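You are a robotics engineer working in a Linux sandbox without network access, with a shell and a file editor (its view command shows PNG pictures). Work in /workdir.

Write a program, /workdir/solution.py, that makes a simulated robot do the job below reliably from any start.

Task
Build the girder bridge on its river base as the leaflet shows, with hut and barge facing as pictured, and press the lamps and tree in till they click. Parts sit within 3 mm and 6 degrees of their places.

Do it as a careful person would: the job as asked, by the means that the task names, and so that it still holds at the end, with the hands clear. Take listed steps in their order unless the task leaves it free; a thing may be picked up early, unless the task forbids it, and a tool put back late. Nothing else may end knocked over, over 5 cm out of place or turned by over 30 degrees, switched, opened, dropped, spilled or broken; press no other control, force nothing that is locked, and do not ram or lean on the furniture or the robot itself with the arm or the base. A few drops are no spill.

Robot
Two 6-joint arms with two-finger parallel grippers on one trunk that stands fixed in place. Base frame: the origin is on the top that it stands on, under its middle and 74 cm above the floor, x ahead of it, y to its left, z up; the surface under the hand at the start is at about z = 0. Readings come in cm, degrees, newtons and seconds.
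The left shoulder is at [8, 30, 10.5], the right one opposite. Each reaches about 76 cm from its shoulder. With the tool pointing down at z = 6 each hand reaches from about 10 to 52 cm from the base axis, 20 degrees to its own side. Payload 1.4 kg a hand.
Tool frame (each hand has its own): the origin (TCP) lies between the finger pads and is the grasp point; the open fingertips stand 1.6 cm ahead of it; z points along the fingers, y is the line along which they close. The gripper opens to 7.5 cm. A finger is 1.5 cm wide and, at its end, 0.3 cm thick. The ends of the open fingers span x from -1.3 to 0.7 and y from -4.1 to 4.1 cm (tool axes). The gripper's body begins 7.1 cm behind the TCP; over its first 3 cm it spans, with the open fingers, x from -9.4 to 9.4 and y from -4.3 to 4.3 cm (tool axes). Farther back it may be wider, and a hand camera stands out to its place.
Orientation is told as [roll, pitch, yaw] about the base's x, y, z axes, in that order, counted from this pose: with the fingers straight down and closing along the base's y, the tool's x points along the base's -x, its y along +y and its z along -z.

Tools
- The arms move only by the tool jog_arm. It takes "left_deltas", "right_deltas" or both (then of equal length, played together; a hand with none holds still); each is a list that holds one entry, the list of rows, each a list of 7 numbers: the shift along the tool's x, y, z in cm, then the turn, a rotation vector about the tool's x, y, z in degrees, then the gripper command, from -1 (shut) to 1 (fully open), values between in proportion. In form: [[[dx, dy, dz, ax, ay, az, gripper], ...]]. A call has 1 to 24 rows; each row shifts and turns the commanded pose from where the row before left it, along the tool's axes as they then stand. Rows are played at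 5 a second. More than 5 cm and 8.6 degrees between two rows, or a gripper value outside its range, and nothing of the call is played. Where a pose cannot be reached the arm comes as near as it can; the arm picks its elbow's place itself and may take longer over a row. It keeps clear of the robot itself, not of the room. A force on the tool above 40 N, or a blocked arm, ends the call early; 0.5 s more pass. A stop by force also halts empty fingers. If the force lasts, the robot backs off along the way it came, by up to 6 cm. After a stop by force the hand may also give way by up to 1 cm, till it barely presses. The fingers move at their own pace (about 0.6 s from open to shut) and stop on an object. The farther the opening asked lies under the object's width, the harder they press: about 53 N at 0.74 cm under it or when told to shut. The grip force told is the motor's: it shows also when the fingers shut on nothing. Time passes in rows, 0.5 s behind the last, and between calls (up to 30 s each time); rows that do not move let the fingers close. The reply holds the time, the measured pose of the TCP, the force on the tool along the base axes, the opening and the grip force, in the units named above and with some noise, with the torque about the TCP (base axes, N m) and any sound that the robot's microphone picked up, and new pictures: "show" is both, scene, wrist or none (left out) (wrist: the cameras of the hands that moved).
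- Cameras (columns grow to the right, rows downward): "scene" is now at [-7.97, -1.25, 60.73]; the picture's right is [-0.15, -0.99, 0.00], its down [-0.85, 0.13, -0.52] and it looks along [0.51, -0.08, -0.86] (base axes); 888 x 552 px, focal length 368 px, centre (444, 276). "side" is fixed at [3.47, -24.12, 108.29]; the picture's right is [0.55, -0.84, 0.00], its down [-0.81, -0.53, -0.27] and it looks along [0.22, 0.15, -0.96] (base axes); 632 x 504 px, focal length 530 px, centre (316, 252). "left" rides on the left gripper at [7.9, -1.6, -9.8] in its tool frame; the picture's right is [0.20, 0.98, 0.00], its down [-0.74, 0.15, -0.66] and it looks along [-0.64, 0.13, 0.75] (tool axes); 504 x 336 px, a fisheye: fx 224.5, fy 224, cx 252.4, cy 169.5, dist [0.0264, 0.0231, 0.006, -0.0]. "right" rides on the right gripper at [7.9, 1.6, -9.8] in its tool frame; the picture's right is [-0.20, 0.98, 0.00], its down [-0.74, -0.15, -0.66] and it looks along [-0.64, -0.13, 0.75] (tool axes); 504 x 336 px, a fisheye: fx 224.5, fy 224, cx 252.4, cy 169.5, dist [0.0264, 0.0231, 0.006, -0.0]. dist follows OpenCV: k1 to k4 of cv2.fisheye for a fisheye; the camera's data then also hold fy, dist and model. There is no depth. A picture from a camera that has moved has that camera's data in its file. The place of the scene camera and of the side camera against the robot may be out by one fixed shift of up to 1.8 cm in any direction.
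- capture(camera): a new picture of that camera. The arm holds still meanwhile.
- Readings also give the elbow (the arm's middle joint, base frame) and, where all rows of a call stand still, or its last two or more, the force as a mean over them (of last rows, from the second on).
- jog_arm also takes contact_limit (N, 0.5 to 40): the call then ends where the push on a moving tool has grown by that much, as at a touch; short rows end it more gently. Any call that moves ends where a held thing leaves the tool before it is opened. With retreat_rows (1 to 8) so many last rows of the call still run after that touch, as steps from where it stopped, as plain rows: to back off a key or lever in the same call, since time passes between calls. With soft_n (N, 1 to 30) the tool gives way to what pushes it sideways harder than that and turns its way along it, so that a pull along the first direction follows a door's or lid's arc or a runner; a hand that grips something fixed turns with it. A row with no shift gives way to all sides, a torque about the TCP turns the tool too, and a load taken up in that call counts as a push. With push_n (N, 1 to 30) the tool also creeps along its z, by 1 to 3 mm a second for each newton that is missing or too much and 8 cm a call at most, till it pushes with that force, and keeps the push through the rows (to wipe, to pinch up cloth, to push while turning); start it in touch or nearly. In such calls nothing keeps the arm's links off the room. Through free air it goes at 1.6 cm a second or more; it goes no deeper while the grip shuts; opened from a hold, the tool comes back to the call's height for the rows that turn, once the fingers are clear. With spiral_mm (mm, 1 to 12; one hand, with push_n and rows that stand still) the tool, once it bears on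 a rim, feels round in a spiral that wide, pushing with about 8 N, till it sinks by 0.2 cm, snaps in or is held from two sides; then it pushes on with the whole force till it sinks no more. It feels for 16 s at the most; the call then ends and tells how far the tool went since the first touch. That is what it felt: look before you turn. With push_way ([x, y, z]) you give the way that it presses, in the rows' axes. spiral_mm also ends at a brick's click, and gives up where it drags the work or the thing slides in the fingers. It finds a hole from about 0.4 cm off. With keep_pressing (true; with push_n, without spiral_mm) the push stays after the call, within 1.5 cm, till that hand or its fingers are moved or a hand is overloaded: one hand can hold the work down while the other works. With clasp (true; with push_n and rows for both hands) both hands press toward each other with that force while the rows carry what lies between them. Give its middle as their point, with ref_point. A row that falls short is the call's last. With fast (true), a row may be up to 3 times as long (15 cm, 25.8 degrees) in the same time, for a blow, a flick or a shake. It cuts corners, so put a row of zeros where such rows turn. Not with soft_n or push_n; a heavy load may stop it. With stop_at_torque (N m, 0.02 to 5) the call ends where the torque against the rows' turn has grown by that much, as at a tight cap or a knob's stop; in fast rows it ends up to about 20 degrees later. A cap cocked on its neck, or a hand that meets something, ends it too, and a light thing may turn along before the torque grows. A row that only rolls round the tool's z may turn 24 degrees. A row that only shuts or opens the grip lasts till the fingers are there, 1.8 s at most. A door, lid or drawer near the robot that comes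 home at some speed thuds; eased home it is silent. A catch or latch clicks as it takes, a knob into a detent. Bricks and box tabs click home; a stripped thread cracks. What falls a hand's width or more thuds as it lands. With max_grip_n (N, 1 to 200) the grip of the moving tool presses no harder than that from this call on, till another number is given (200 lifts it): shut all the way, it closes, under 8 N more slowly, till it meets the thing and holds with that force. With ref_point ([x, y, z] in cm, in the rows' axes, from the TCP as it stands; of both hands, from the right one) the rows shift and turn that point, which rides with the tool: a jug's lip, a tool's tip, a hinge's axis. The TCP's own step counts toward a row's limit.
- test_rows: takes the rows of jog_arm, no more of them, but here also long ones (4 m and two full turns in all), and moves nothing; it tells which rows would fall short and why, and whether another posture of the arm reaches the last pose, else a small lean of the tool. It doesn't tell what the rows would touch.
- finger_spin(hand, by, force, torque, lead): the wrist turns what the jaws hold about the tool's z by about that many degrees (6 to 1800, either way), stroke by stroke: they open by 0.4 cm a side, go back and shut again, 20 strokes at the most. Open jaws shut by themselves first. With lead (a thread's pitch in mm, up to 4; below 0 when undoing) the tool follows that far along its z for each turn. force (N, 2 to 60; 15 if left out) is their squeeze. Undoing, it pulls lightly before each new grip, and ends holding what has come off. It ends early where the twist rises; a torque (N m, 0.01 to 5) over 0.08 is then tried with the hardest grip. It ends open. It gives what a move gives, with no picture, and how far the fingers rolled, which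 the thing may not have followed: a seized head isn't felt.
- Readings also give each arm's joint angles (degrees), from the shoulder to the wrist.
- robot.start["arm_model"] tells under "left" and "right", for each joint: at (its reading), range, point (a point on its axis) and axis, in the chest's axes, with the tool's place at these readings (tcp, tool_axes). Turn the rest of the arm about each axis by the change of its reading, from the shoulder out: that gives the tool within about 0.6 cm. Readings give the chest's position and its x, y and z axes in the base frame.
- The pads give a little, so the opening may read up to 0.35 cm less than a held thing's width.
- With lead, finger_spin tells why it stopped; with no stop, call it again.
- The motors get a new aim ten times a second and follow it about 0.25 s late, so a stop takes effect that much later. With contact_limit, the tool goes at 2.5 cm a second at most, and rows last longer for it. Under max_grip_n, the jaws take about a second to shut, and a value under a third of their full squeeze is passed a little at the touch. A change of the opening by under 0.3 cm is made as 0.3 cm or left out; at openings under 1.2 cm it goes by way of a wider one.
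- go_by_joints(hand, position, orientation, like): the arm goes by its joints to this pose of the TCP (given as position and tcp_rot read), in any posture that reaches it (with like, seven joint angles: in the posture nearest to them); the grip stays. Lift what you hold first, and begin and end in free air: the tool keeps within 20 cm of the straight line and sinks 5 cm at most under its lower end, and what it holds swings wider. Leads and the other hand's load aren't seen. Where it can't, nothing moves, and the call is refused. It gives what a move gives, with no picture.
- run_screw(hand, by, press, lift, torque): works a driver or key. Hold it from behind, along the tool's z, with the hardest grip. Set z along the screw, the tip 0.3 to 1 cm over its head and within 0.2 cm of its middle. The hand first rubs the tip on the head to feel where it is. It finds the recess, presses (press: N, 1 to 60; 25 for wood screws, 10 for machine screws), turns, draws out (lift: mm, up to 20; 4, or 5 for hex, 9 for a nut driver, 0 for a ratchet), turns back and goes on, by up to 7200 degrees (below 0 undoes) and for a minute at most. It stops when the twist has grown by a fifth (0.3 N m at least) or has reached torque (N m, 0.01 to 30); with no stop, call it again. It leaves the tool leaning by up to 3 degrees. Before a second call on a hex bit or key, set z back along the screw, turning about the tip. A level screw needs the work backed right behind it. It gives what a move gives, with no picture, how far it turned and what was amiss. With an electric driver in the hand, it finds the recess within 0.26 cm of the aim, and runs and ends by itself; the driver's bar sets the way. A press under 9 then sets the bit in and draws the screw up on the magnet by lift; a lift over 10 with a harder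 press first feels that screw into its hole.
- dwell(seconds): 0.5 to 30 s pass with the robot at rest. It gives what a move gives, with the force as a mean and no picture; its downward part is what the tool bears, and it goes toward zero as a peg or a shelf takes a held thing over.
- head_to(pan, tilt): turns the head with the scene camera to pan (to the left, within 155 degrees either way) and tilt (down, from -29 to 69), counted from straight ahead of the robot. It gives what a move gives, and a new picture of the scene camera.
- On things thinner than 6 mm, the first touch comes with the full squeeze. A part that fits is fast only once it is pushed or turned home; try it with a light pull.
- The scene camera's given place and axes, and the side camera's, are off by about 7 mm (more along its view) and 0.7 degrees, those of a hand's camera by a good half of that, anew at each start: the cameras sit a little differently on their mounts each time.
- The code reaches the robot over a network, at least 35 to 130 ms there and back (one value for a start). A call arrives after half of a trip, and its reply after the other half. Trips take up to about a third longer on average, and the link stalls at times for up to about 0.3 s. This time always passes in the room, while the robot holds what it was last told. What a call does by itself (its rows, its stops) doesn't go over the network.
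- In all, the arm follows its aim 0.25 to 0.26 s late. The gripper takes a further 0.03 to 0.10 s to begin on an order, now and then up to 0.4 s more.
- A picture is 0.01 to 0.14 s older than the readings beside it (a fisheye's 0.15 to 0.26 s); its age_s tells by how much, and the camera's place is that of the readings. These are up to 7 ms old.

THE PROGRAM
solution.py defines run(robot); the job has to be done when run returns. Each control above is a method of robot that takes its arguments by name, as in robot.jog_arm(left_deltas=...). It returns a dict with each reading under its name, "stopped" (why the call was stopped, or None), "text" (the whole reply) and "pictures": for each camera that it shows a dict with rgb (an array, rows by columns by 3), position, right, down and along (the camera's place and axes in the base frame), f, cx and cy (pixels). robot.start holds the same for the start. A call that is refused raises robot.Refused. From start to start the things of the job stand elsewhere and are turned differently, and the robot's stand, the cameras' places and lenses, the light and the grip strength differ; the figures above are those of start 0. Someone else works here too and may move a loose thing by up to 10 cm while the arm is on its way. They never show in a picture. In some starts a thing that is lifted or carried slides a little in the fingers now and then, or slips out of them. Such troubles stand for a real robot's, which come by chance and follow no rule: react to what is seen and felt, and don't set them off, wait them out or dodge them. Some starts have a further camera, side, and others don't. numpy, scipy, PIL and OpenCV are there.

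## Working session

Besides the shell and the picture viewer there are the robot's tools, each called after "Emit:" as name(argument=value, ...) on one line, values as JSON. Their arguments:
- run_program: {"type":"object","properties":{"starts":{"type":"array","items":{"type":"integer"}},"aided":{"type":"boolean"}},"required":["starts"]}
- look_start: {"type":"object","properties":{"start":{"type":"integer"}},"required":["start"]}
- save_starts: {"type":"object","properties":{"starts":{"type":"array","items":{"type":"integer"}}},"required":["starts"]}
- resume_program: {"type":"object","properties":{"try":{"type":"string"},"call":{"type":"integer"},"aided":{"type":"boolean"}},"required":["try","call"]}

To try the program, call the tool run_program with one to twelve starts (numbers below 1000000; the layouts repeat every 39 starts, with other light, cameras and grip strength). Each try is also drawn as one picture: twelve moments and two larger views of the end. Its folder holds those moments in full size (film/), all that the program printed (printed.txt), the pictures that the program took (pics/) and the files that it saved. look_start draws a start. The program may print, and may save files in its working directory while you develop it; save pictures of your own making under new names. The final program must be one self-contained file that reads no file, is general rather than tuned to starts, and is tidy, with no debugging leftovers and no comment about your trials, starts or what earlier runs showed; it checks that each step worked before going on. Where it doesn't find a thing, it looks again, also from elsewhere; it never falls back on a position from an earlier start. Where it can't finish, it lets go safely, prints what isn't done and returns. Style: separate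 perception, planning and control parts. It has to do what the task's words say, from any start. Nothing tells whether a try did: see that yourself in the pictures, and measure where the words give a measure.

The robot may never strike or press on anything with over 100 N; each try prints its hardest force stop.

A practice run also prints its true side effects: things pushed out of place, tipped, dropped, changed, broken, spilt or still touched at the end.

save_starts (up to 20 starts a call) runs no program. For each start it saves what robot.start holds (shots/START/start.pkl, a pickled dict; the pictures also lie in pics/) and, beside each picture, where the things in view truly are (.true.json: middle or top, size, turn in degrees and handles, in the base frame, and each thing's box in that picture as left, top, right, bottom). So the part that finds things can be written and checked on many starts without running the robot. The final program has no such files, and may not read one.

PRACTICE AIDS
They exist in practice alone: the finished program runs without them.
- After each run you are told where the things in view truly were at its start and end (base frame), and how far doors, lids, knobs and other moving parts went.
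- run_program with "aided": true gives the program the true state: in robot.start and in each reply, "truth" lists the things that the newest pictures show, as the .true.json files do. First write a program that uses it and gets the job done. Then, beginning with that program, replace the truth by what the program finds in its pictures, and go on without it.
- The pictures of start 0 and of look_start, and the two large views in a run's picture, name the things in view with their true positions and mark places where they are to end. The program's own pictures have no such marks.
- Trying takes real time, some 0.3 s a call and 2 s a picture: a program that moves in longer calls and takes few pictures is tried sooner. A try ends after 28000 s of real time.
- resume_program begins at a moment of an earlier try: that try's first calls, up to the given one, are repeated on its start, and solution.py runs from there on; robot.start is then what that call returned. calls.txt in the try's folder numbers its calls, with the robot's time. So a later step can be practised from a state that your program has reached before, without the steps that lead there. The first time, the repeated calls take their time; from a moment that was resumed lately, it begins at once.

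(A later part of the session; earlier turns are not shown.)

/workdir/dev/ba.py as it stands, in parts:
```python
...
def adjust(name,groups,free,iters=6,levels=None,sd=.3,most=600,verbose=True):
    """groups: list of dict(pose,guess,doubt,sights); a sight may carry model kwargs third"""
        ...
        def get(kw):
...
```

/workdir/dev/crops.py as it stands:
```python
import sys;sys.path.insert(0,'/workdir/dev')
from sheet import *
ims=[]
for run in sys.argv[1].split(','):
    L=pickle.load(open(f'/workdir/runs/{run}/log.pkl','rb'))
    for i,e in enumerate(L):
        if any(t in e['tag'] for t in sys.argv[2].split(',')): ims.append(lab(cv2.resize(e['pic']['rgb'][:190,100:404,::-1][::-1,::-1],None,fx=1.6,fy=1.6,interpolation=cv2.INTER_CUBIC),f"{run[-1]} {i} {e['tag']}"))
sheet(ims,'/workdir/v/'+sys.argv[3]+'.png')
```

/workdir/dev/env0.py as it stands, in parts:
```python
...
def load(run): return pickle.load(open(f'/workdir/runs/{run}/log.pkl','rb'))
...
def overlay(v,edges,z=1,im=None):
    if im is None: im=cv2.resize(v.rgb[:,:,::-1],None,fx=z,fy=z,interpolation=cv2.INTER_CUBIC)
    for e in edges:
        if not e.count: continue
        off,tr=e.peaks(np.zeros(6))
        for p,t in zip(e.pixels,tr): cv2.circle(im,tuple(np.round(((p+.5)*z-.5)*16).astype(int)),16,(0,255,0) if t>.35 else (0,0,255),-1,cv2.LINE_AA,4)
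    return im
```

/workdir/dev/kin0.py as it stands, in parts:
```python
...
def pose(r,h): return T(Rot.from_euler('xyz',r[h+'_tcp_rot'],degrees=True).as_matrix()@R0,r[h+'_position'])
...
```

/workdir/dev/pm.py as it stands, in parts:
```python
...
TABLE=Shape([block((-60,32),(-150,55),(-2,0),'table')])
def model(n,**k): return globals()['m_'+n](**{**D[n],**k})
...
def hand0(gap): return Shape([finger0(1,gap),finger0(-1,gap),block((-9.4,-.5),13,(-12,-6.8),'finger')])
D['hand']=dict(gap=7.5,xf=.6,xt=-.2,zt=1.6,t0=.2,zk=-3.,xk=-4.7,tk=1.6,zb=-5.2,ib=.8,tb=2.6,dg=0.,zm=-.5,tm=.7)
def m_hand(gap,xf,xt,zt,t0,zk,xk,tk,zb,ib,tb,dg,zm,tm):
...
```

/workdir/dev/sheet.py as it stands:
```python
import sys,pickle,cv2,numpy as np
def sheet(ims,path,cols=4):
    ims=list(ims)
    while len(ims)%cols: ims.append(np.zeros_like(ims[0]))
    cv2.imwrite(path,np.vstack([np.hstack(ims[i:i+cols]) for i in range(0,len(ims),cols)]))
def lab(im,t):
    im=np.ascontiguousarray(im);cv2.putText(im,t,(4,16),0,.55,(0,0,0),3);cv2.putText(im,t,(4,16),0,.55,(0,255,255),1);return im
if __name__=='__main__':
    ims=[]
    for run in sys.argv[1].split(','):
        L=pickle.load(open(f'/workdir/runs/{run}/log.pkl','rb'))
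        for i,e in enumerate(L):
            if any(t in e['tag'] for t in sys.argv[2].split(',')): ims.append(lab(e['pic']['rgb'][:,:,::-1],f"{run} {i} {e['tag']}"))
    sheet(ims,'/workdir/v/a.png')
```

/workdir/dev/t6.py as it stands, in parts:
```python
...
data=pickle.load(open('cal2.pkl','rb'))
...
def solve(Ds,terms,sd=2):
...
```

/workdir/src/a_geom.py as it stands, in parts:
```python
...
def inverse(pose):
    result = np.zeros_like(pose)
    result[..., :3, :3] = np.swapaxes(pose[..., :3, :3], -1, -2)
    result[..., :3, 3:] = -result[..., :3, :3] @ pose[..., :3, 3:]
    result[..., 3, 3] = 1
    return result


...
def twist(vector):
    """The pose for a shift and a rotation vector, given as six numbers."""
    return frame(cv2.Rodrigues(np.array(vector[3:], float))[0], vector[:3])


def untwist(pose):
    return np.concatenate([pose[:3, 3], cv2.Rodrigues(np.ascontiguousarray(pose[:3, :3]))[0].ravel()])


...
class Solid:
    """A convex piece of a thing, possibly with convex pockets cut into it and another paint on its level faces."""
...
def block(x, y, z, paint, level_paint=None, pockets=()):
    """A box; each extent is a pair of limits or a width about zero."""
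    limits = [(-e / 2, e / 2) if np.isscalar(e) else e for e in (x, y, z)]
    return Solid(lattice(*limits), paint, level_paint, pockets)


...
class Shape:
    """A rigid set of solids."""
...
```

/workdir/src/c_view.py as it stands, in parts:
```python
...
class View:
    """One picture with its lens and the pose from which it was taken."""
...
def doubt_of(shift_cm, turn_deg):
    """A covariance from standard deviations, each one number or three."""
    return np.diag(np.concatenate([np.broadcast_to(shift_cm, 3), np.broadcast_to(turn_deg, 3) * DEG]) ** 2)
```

```bash
cd /workdir/dev && python - <<'E'
s=open('pm.py').read();s=s[:s.index("D['hand']")]
s+='''D['hand']=dict(gap=7.5,xf=.6,zt=1.6,dg=0.,x0=-.2,x1=-1.3,x2=-2.8,x3=-4.,x4=-5.5,x5=-7.8,t0=.2,t1=.36,t2=.62,t3=1.1,t4=1.7,t5=2.3,i3=.01,i4=.25,i5=.6,xf0=.55)
def m_hand(gap,xf,zt,dg,xf0,**k):
    S=[];g=gap/2+dg
    st=[(z,k[f'x{n}'],k.get(f'i{n}',0),k[f't{n}'],xf if n else xf0) for n,z in enumerate((zt,.5,-1,-2.1,-3.2,-4.2))]
    for s in(1,-1):
        for a,b in zip(st,st[1:]): S.append(Solid([(x,s*(g+y),z) for z,xb,i,o,f in(a,b) for x in(f,xb) for y in(i,o)],'finger'))
    sh=Shape(S);keep=(sh.edges[:,:,2].min(1)>-3.3)&((np.ptp(sh.edges[:,:,2],axis=1)>.1)|(sh.edges[:,0,2]>1))
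    sh.edges,sh.edge_normals=sh.edges[keep],sh.edge_normals[keep]
    return sh
PALM=Shape([block((-9.4,.6),12.6,(-8,-5.2),'finger')])
'''
open('pm.py','w').write(s)
E
cat > t9.py <<'E'
from t6 import *
G=[];B=model('base');BO=model('board')
for s in(1,4,8,20,26,36):
    Ds=data[f'005_start{s}'];p=solve(Ds,['kit','off','cam','sag','base','dir'])[0];X=Ds[0]['X']@twist(p['cam']*[1,1,1,DEG,DEG,DEG])
    L=load(f'005_start{s}');h=Ds[0]['h'];sights=[]
    for d in [e for e in Ds if e['tag']=='base'][::2]+[e for e in Ds if e['tag']=='grip']*2:
        e=L[d['i']];v=View(e['pic']);v.pose=X;K=X@d['CK'];sights.append((v,[(PALM,np.eye(4)),(B,K),(BO,K),(TABLE,K)],dict(gap=round(e['r'][h+'_finger_gap'],2) if e['tag']=='grip' else 7.49)))
    a=np.array([0,4.4,0,0,0,1]);doubt=doubt_of(.04,.1)+np.outer(a,a)*(2.5*DEG)**2
    f=Fit(model('hand',gap=7.49),np.eye(4),doubt+doubt_of(.1,0),[x[:2] for x in sights[:6]],(4,2,1,1))
    G.append(dict(pose=f.pose,guess=np.eye(4),doubt=doubt,sights=sights));print(untwist(f.pose)/[1,1,1,DEG,DEG,DEG])
free='xf zt dg xf0 x0 x1 x2 x3 x4 t0 t1 t2 t3 t4 i4 i3'.split()
adjust('hand',G,free,8,[2,2,1.5,1,1,1,1,1],sd=.15)
for run,h in(('006_start1','left'),('006_start20','right')):
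    L=load(run)
    for i in range(0,len(L),3):
        sights=[]
        for e in(L[i],L[i+2]):
            v=View(e['pic']);v.pose=inverse(kin0.pose(e['r'],h))@v.pose;sights.append((v,[(PALM,np.eye(4)),(model('hand'),inverse(kin0.pose(e['r'],h))@kin0.pose(e['r'],e['cam']))],dict(gap=round(e['r'][h+'_finger_gap'],2))))
        f=max((Fit(model('hand'),np.eye(4),doubt_of(1,3.5),[sights[0][:2]],(5,3,2,1,1)) for _ in range(8)),key=lambda f:f.quality)
        print(run,i,round(f.quality,2),sights[1][2])
        if f.quality>.45: G.append(dict(pose=f.pose,guess=np.eye(4),doubt=doubt_of(1,3.5),sights=sights))
adjust('hand',G,free,6,sd=.15)
for g in G: print(untwist(g['pose'])/[1,1,1,DEG,DEG,DEG])
ims=[]
for g in G[:2]:
    for k in(0,-3,-1): ims.append(overlay(g['sights'][k][0],[g['edges'][k]],2)[200:560,240:800])
sheet(ims,'/workdir/v/a.png',3)
E
time python t9.py
```

```text
[ 0.102  0.112 -0.248 -0.001  0.119  1.677]
[ 0.203  0.111 -0.178 -0.1    0.152  0.524]
[ 0.146 -0.027 -0.219 -0.009  0.169 -0.048]
[ 0.157 -0.08  -0.11  -0.014  0.136 -1.733]
[ 0.135  0.197 -0.27  -0.007  0.175  2.097]
[ 0.144  0.033 -0.049 -0.021  0.197 -0.498]
hand q 0.538 xf=0.641(16), zt=1.589(15), dg=0.024(2), xf0=0.580(17), x0=-0.477(22), x1=-1.518(23), x2=-2.559(21), x3=-3.768(31), x4=-4.992(97), t0=0.257(5), t1=0.423(4), t2=0.674(5), t3=1.098(7), t4=1.571(7), i4=0.203(19), i3=0.128(6)
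006_start1 0 0.26 {'gap': 0.0}
006_start1 3 0.59 {'gap': 0.0}
006_start1 6 0.63 {'gap': 0.0}
006_start1 9 0.58 {'gap': 0.0}
006_start1 12 0.45 {'gap': 0.0}
006_start1 15 0.49 {'gap': 0.0}
006_start20 0 0.74 {'gap': 0.0}
006_start20 3 0.38 {'gap': 0.0}
006_start20 6 0.38 {'gap': 0.0}
006_start20 9 0.47 {'gap': 0.0}
006_start20 12 0.83 {'gap': 0.0}
hand q 0.528 xf=0.649(16), zt=1.572(14), dg=0.024(2), xf0=0.583(17), x0=-0.473(21), x1=-1.495(22), x2=-2.552(21), x3=-3.754(27), x4=-4.710(40), t0=0.254(5), t1=0.416(4), t2=0.666(5), t3=1.085(6), t4=1.559(7), i4=0.166(8), i3=0.129(5)
[-0.037  0.128 -0.103 -0.024  0.008  1.676]
[ 0.024  0.054  0.075  0.051 -0.009  0.308]
[-0.    -0.018 -0.078 -0.108 -0.019 -0.273]
[ 0.006 -0.082  0.044  0.136 -0.017 -1.229]
[-0.002  0.209 -0.127 -0.042 -0.002  2.057]
[ 0.019  0.012  0.072  0.012  0.032 -0.546]
[ 0.089 -1.044  0.121 -0.527  2.715  3.303]
[ 0.362 -0.798 -0.141 -1.02   2.229  2.211]
[ 0.507 -0.239  0.266 -2.31   3.07   3.76 ]
[0.747 0.178 0.286 0.229 0.746 2.433]
[-0.003  0.577 -0.186 -0.89   1.913  0.965]
[-0.748 -0.764 -0.032 -3.024  4.171 -0.268]
[ 0.656 -0.525 -0.447 -0.104  4.115 -2.722]
[-0.522  0.307  0.139  0.655 -1.945 -3.997]
real	0m21.392s
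user	0m20.978s
sys	0m0.339s
```

View /workdir/v/a.png

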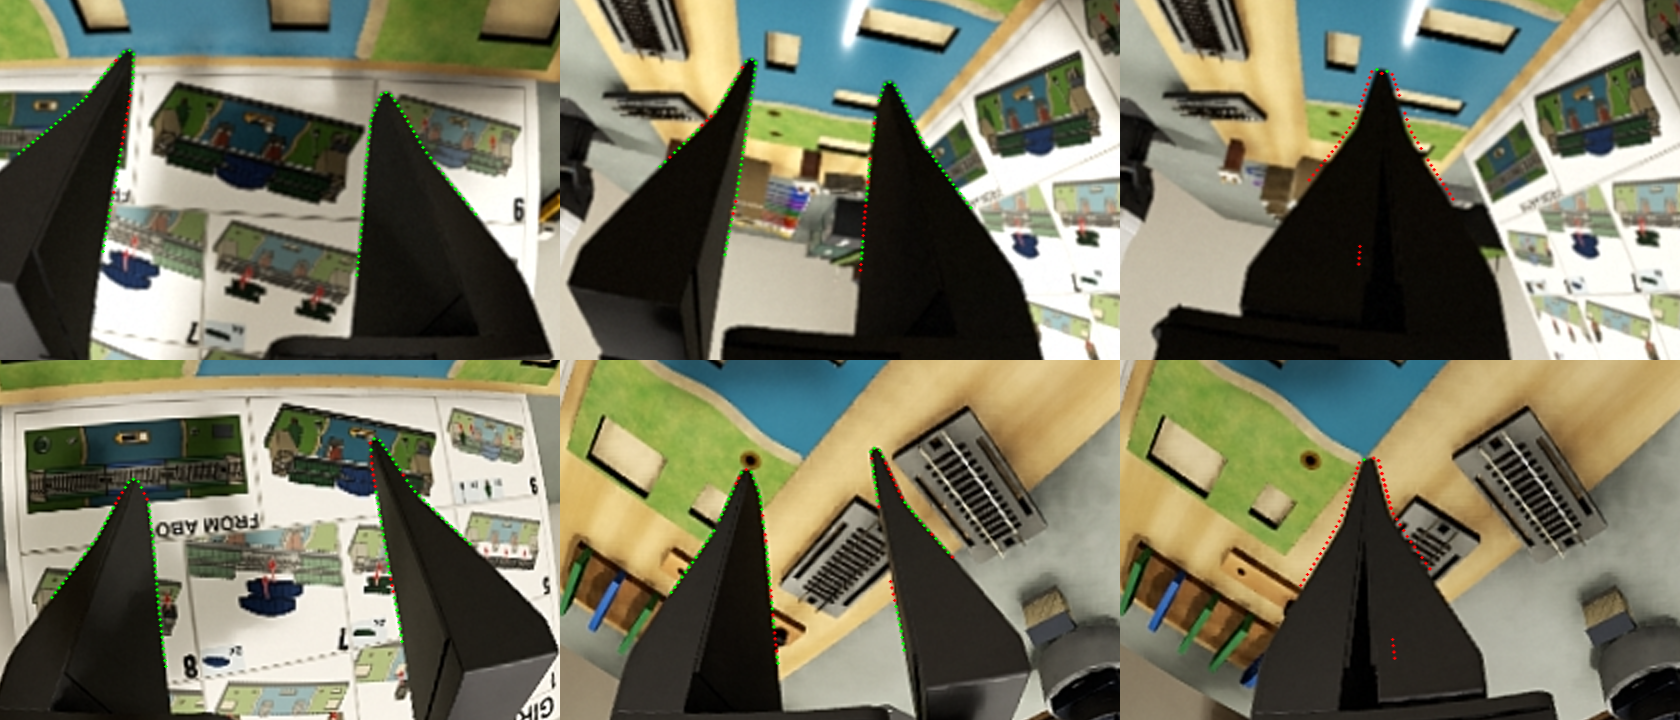

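```bash
cd /workdir/dev && sed -i "s/i3=.01,i4=.25,i5=.6/i1=.04,i2=.12,i3=.2,i4=.3,i5=.6/" pm.py && sed -i "s/dict(gap=round(e\['r'\]\[h+'_finger_gap'\],2)/dict(gap=(round(e['r'][h+'_finger_gap'],2) or -.25)/; s/i4 i3'/i4 i3 i2 i1'/" t9.py && python t9.py | grep -A6 "^hand" | tail -7; python crops.py 004_start1,004_start5 abut,pier,foot a; python - <<'E'
import pickle
for r in('004_start1','004_start5'):
    L=pickle.load(open(f'/workdir/runs/{r}/log.pkl','rb'));print([(i,e['cam'][0],e['tag']) for i,e in enumerate(L)])
E
```

```text
hand q 0.605 xf=0.607(16), zt=1.598(14), dg=0.013(3), xf0=0.600(17), x0=-0.451(21), x1=-1.460(24), x2=-2.832(24), x3=-3.816(25), x4=-4.922(44), t0=0.265(4), t1=0.467(4), t2=0.724(5), t3=1.163(7), t4=1.633(7), i4=0.206(8), i3=0.143(5), i2=0.074(4), i1=-0.010(4)
[-0.037  0.13  -0.153  0.039 -0.007  1.634]
[ 0.02   0.049  0.026 -0.043 -0.019  0.328]
[-0.001 -0.014 -0.127 -0.01  -0.033 -0.271]
[ 0.007 -0.087 -0.008  0.018 -0.032 -1.243]
[-0.004  0.213 -0.177  0.044 -0.006  2.052]
[ 0.02   0.008  0.019 -0.094 -0.003 -0.56 ]
[(0, 's', ''), (1, 's', ''), (2, 'r', 'stone abutment'), (3, 'r', 'stone abutment'), (4, 'r', 'pier footing'), (5, 'r', 'pier footing'), (6, 'r', 'base'), (7, 'r', 'base'), (8, 'r', 'base'), (9, 'r', 'base'), (10, 'r', 'base'), (11, 'r', 'track deck'), (12, 'r', 'track deck'), (13, 'r', 'track deck'), (14, 'r', 'brick pier'), (15, 'r', 'pier footing'), (16, 'r', 'brick pier'), (17, 'r', 'pier footing'), (18, 'r', 'base'), (19, 'r', 'base'), (20, 'r', 'track deck'), (21, 'r', 'brick pier'), (22, 'r', 'base'), (23, 'r', 'base'), (24, 'r', 'base'), (25, 'r', 'base'), (26, 'r', 'brick pier'), (27, 'r', 'base'), (28, 'r', 'stone abutment'), (29, 'r', 'stone abutment'), (30, 'l', 'bowed girder'), (31, 'l', 'base'), (32, 'l', 'base'),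 (33, 'l', 'base'), (34, 'l', 'tree'), (35, 'l', 'base'), (36, 'l', 'lamp'), (37, 'l', 'track deck'), (38, 'l', 'base'), (39, 'l', 'tree'), (40, 'l', 'straight girder'), (41, 'l', 'bowed girder'), (42, 'l', 'straight girder'), (43, 'l', 'lineside hut'), (44, 'l', 'track deck'), (45, 'l', 'lamp'), (46, 'l', 'base'), (47, 'l', 'base'), (48, 'l', 'base'), (49, 'l', 'leaf'), (50, 'l', 'barge'), (51, 'l', 'barge'), (52, 'l', 'tree'), (53, 'l', 'barge'), (54, 'l', 'base'), (55, 'l', 'lineside hut'), (56, 'l', 'track deck'), (57, 'l', 'leaf'), (58, 'l', 'base'), (59, 'l', 'base'), (60, 'l', 'track deck'), (61, 'l', 'lineside hut'), (62, 'l', 'lamp'), (63, 'l', 'lineside hut'), (64, 'l', 'base'), (65, 'l', 'lamp'), (66, 'l', 'straight girder'), (67, 'l', 'bowed girder')]
[(0, 's', ''), (1, 's', ''), (2, 'r', 'brick pier'), (3, 'r', 'brick pier'), (4, 'r', 'track deck'), (5, 'r', 'track deck'), (6, 'r', 'brick pier'), (7, 'r', 'pier footing'), (8, 'r', 'base'), (9, 'r', 'base'), (10, 'r', 'base'), (11, 'r', 'base'), (12, 'r', 'base'), (13, 'r', 'base'), (14, 'r', 'base'), (15, 'r', 'stone abutment'), (16, 'r', 'base'), (17, 'r', 'stone abutment'), (18, 'r', 'pier footing'), (19, 'r', 'base'), (20, 'r', 'pier footing'), (21, 'r', 'base'), (22, 'r', 'base'), (23, 'r', 'track deck'), (24, 'r', 'brick pier'), (25, 'r', 'track deck'), (26, 'r', 'pier footing'), (27, 'r', 'stone abutment'), (28, 'r', 'base'), (29, 'r', 'stone abutment'), (30, 'l', 'track deck'), (31, 'l', 'track deck'), (32, 'l', 'straight girder'), (33, 'l', 'bowed girder'), (34, 'l', 'lamp'), (35, 'l', 'track deck'), (36, 'l', 'lineside hut'), (37, 'l', 'base'), (38, 'l', 'base'), (39, 'l', 'base'), (40, 'l', 'base'), (41, 'l', 'leaf'), (42, 'l', 'lineside hut'), (43, 'l', 'base'), (44, 'l', 'lamp'), (45, 'l', 'base'),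 (46, 'l', 'base'), (47, 'l', 'tree'), (48, 'l', 'bowed girder'), (49, 'l', 'straight girder'), (50, 'l', 'bowed girder'), (51, 'l', 'tree'), (52, 'l', 'tree'), (53, 'l', 'lineside hut'), (54, 'l', 'base'), (55, 'l', 'lineside hut'), (56, 'l', 'base'), (57, 'l', 'base'), (58, 'l', 'leaf'), (59, 'l', 'lamp'), (60, 'l', 'base'), (61, 'l', 'lamp'), (62, 'l', 'track deck'), (63, 'l', 'straight girder'), (64, 'l', 'base')]
```

View /workdir/v/a.png

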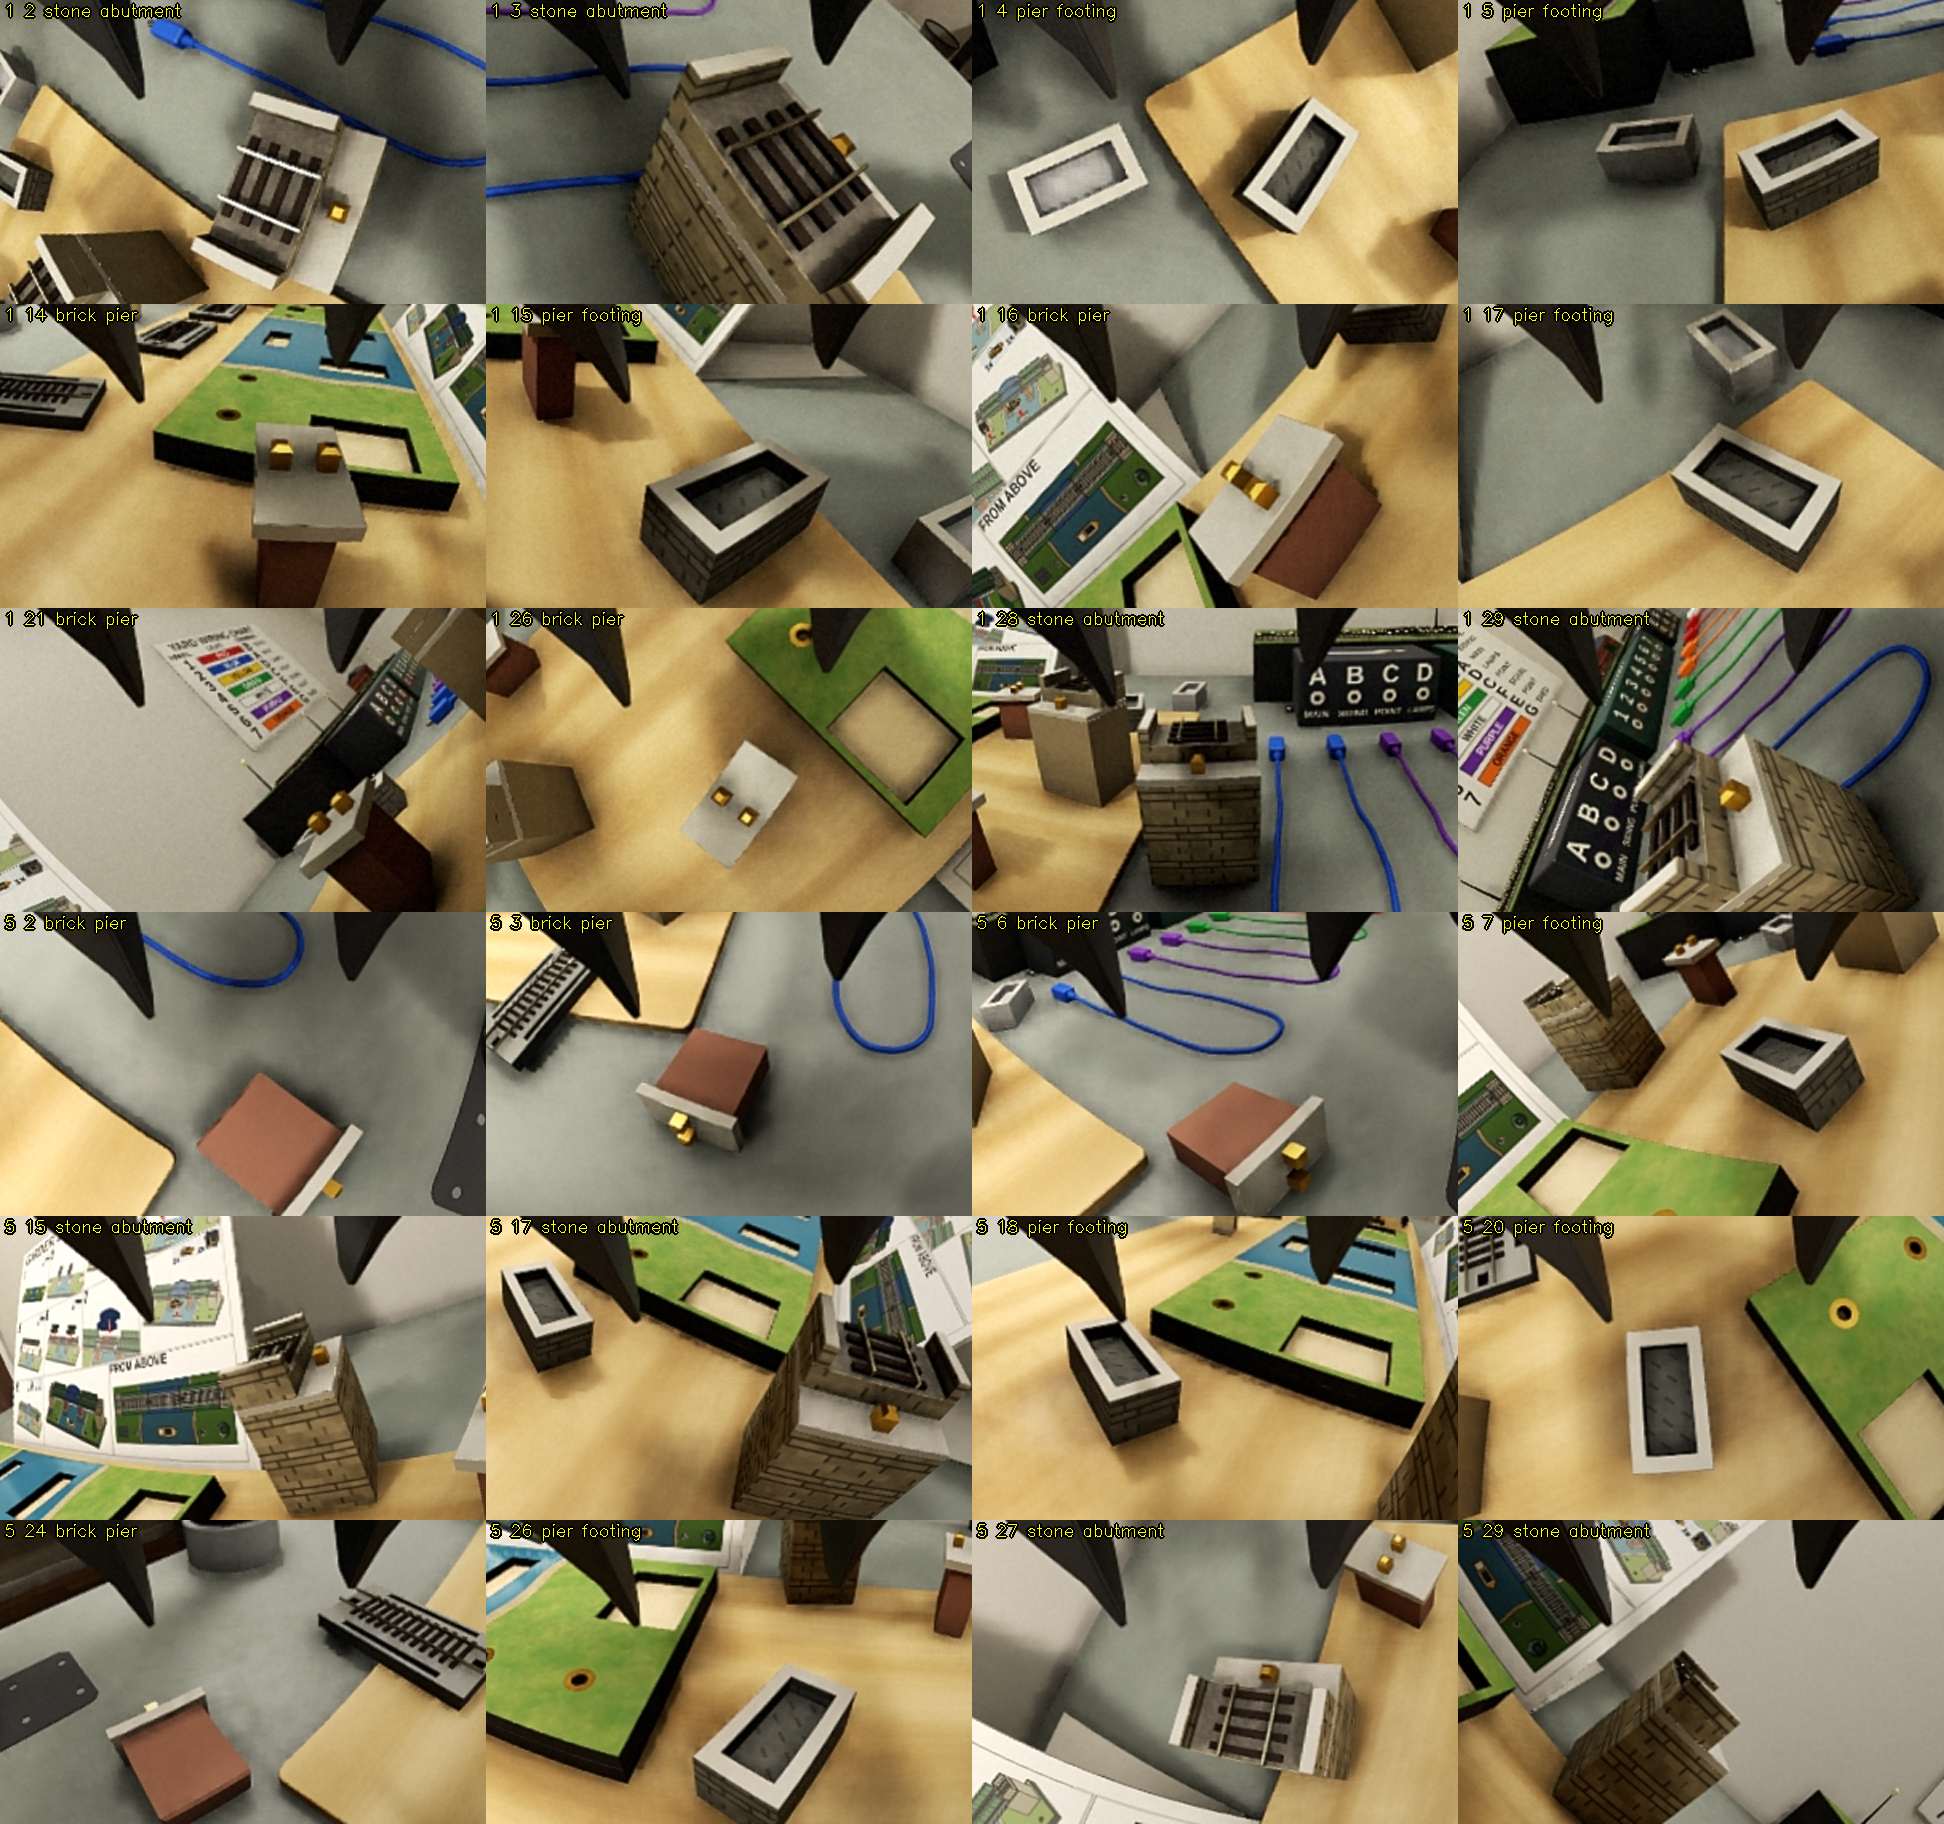

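```bash
cd /workdir/dev && cat > crops2.py <<'E'
import sys;sys.path.insert(0,'/workdir/dev')
from sheet import *
ims=[]
for a in sys.argv[2:]:
    run,idx=a.split(':');L=pickle.load(open(f'/workdir/runs/{run}/log.pkl','rb'))
    for i in map(int,idx.split(',')):
        e=L[i];ims.append(lab(cv2.resize((255*(e['pic']['rgb'][:170,110:394,::-1][::-1,::-1]/255)**.7).astype('u1'),None,fx=1.7,fy=1.7,interpolation=cv2.INTER_CUBIC),f"{run[-1]} {i} {e['tag']}"))
sheet(ims,'/workdir/v/'+sys.argv[1]+'.png')
E
python crops2.py a 004_start1:11,12,37,30,40,41,42,66,43,55,61,50,51,53,34,39,52,36,45,62,65 004_start5:33,47,51,34,44,59,61
```

```text
(no output)
```

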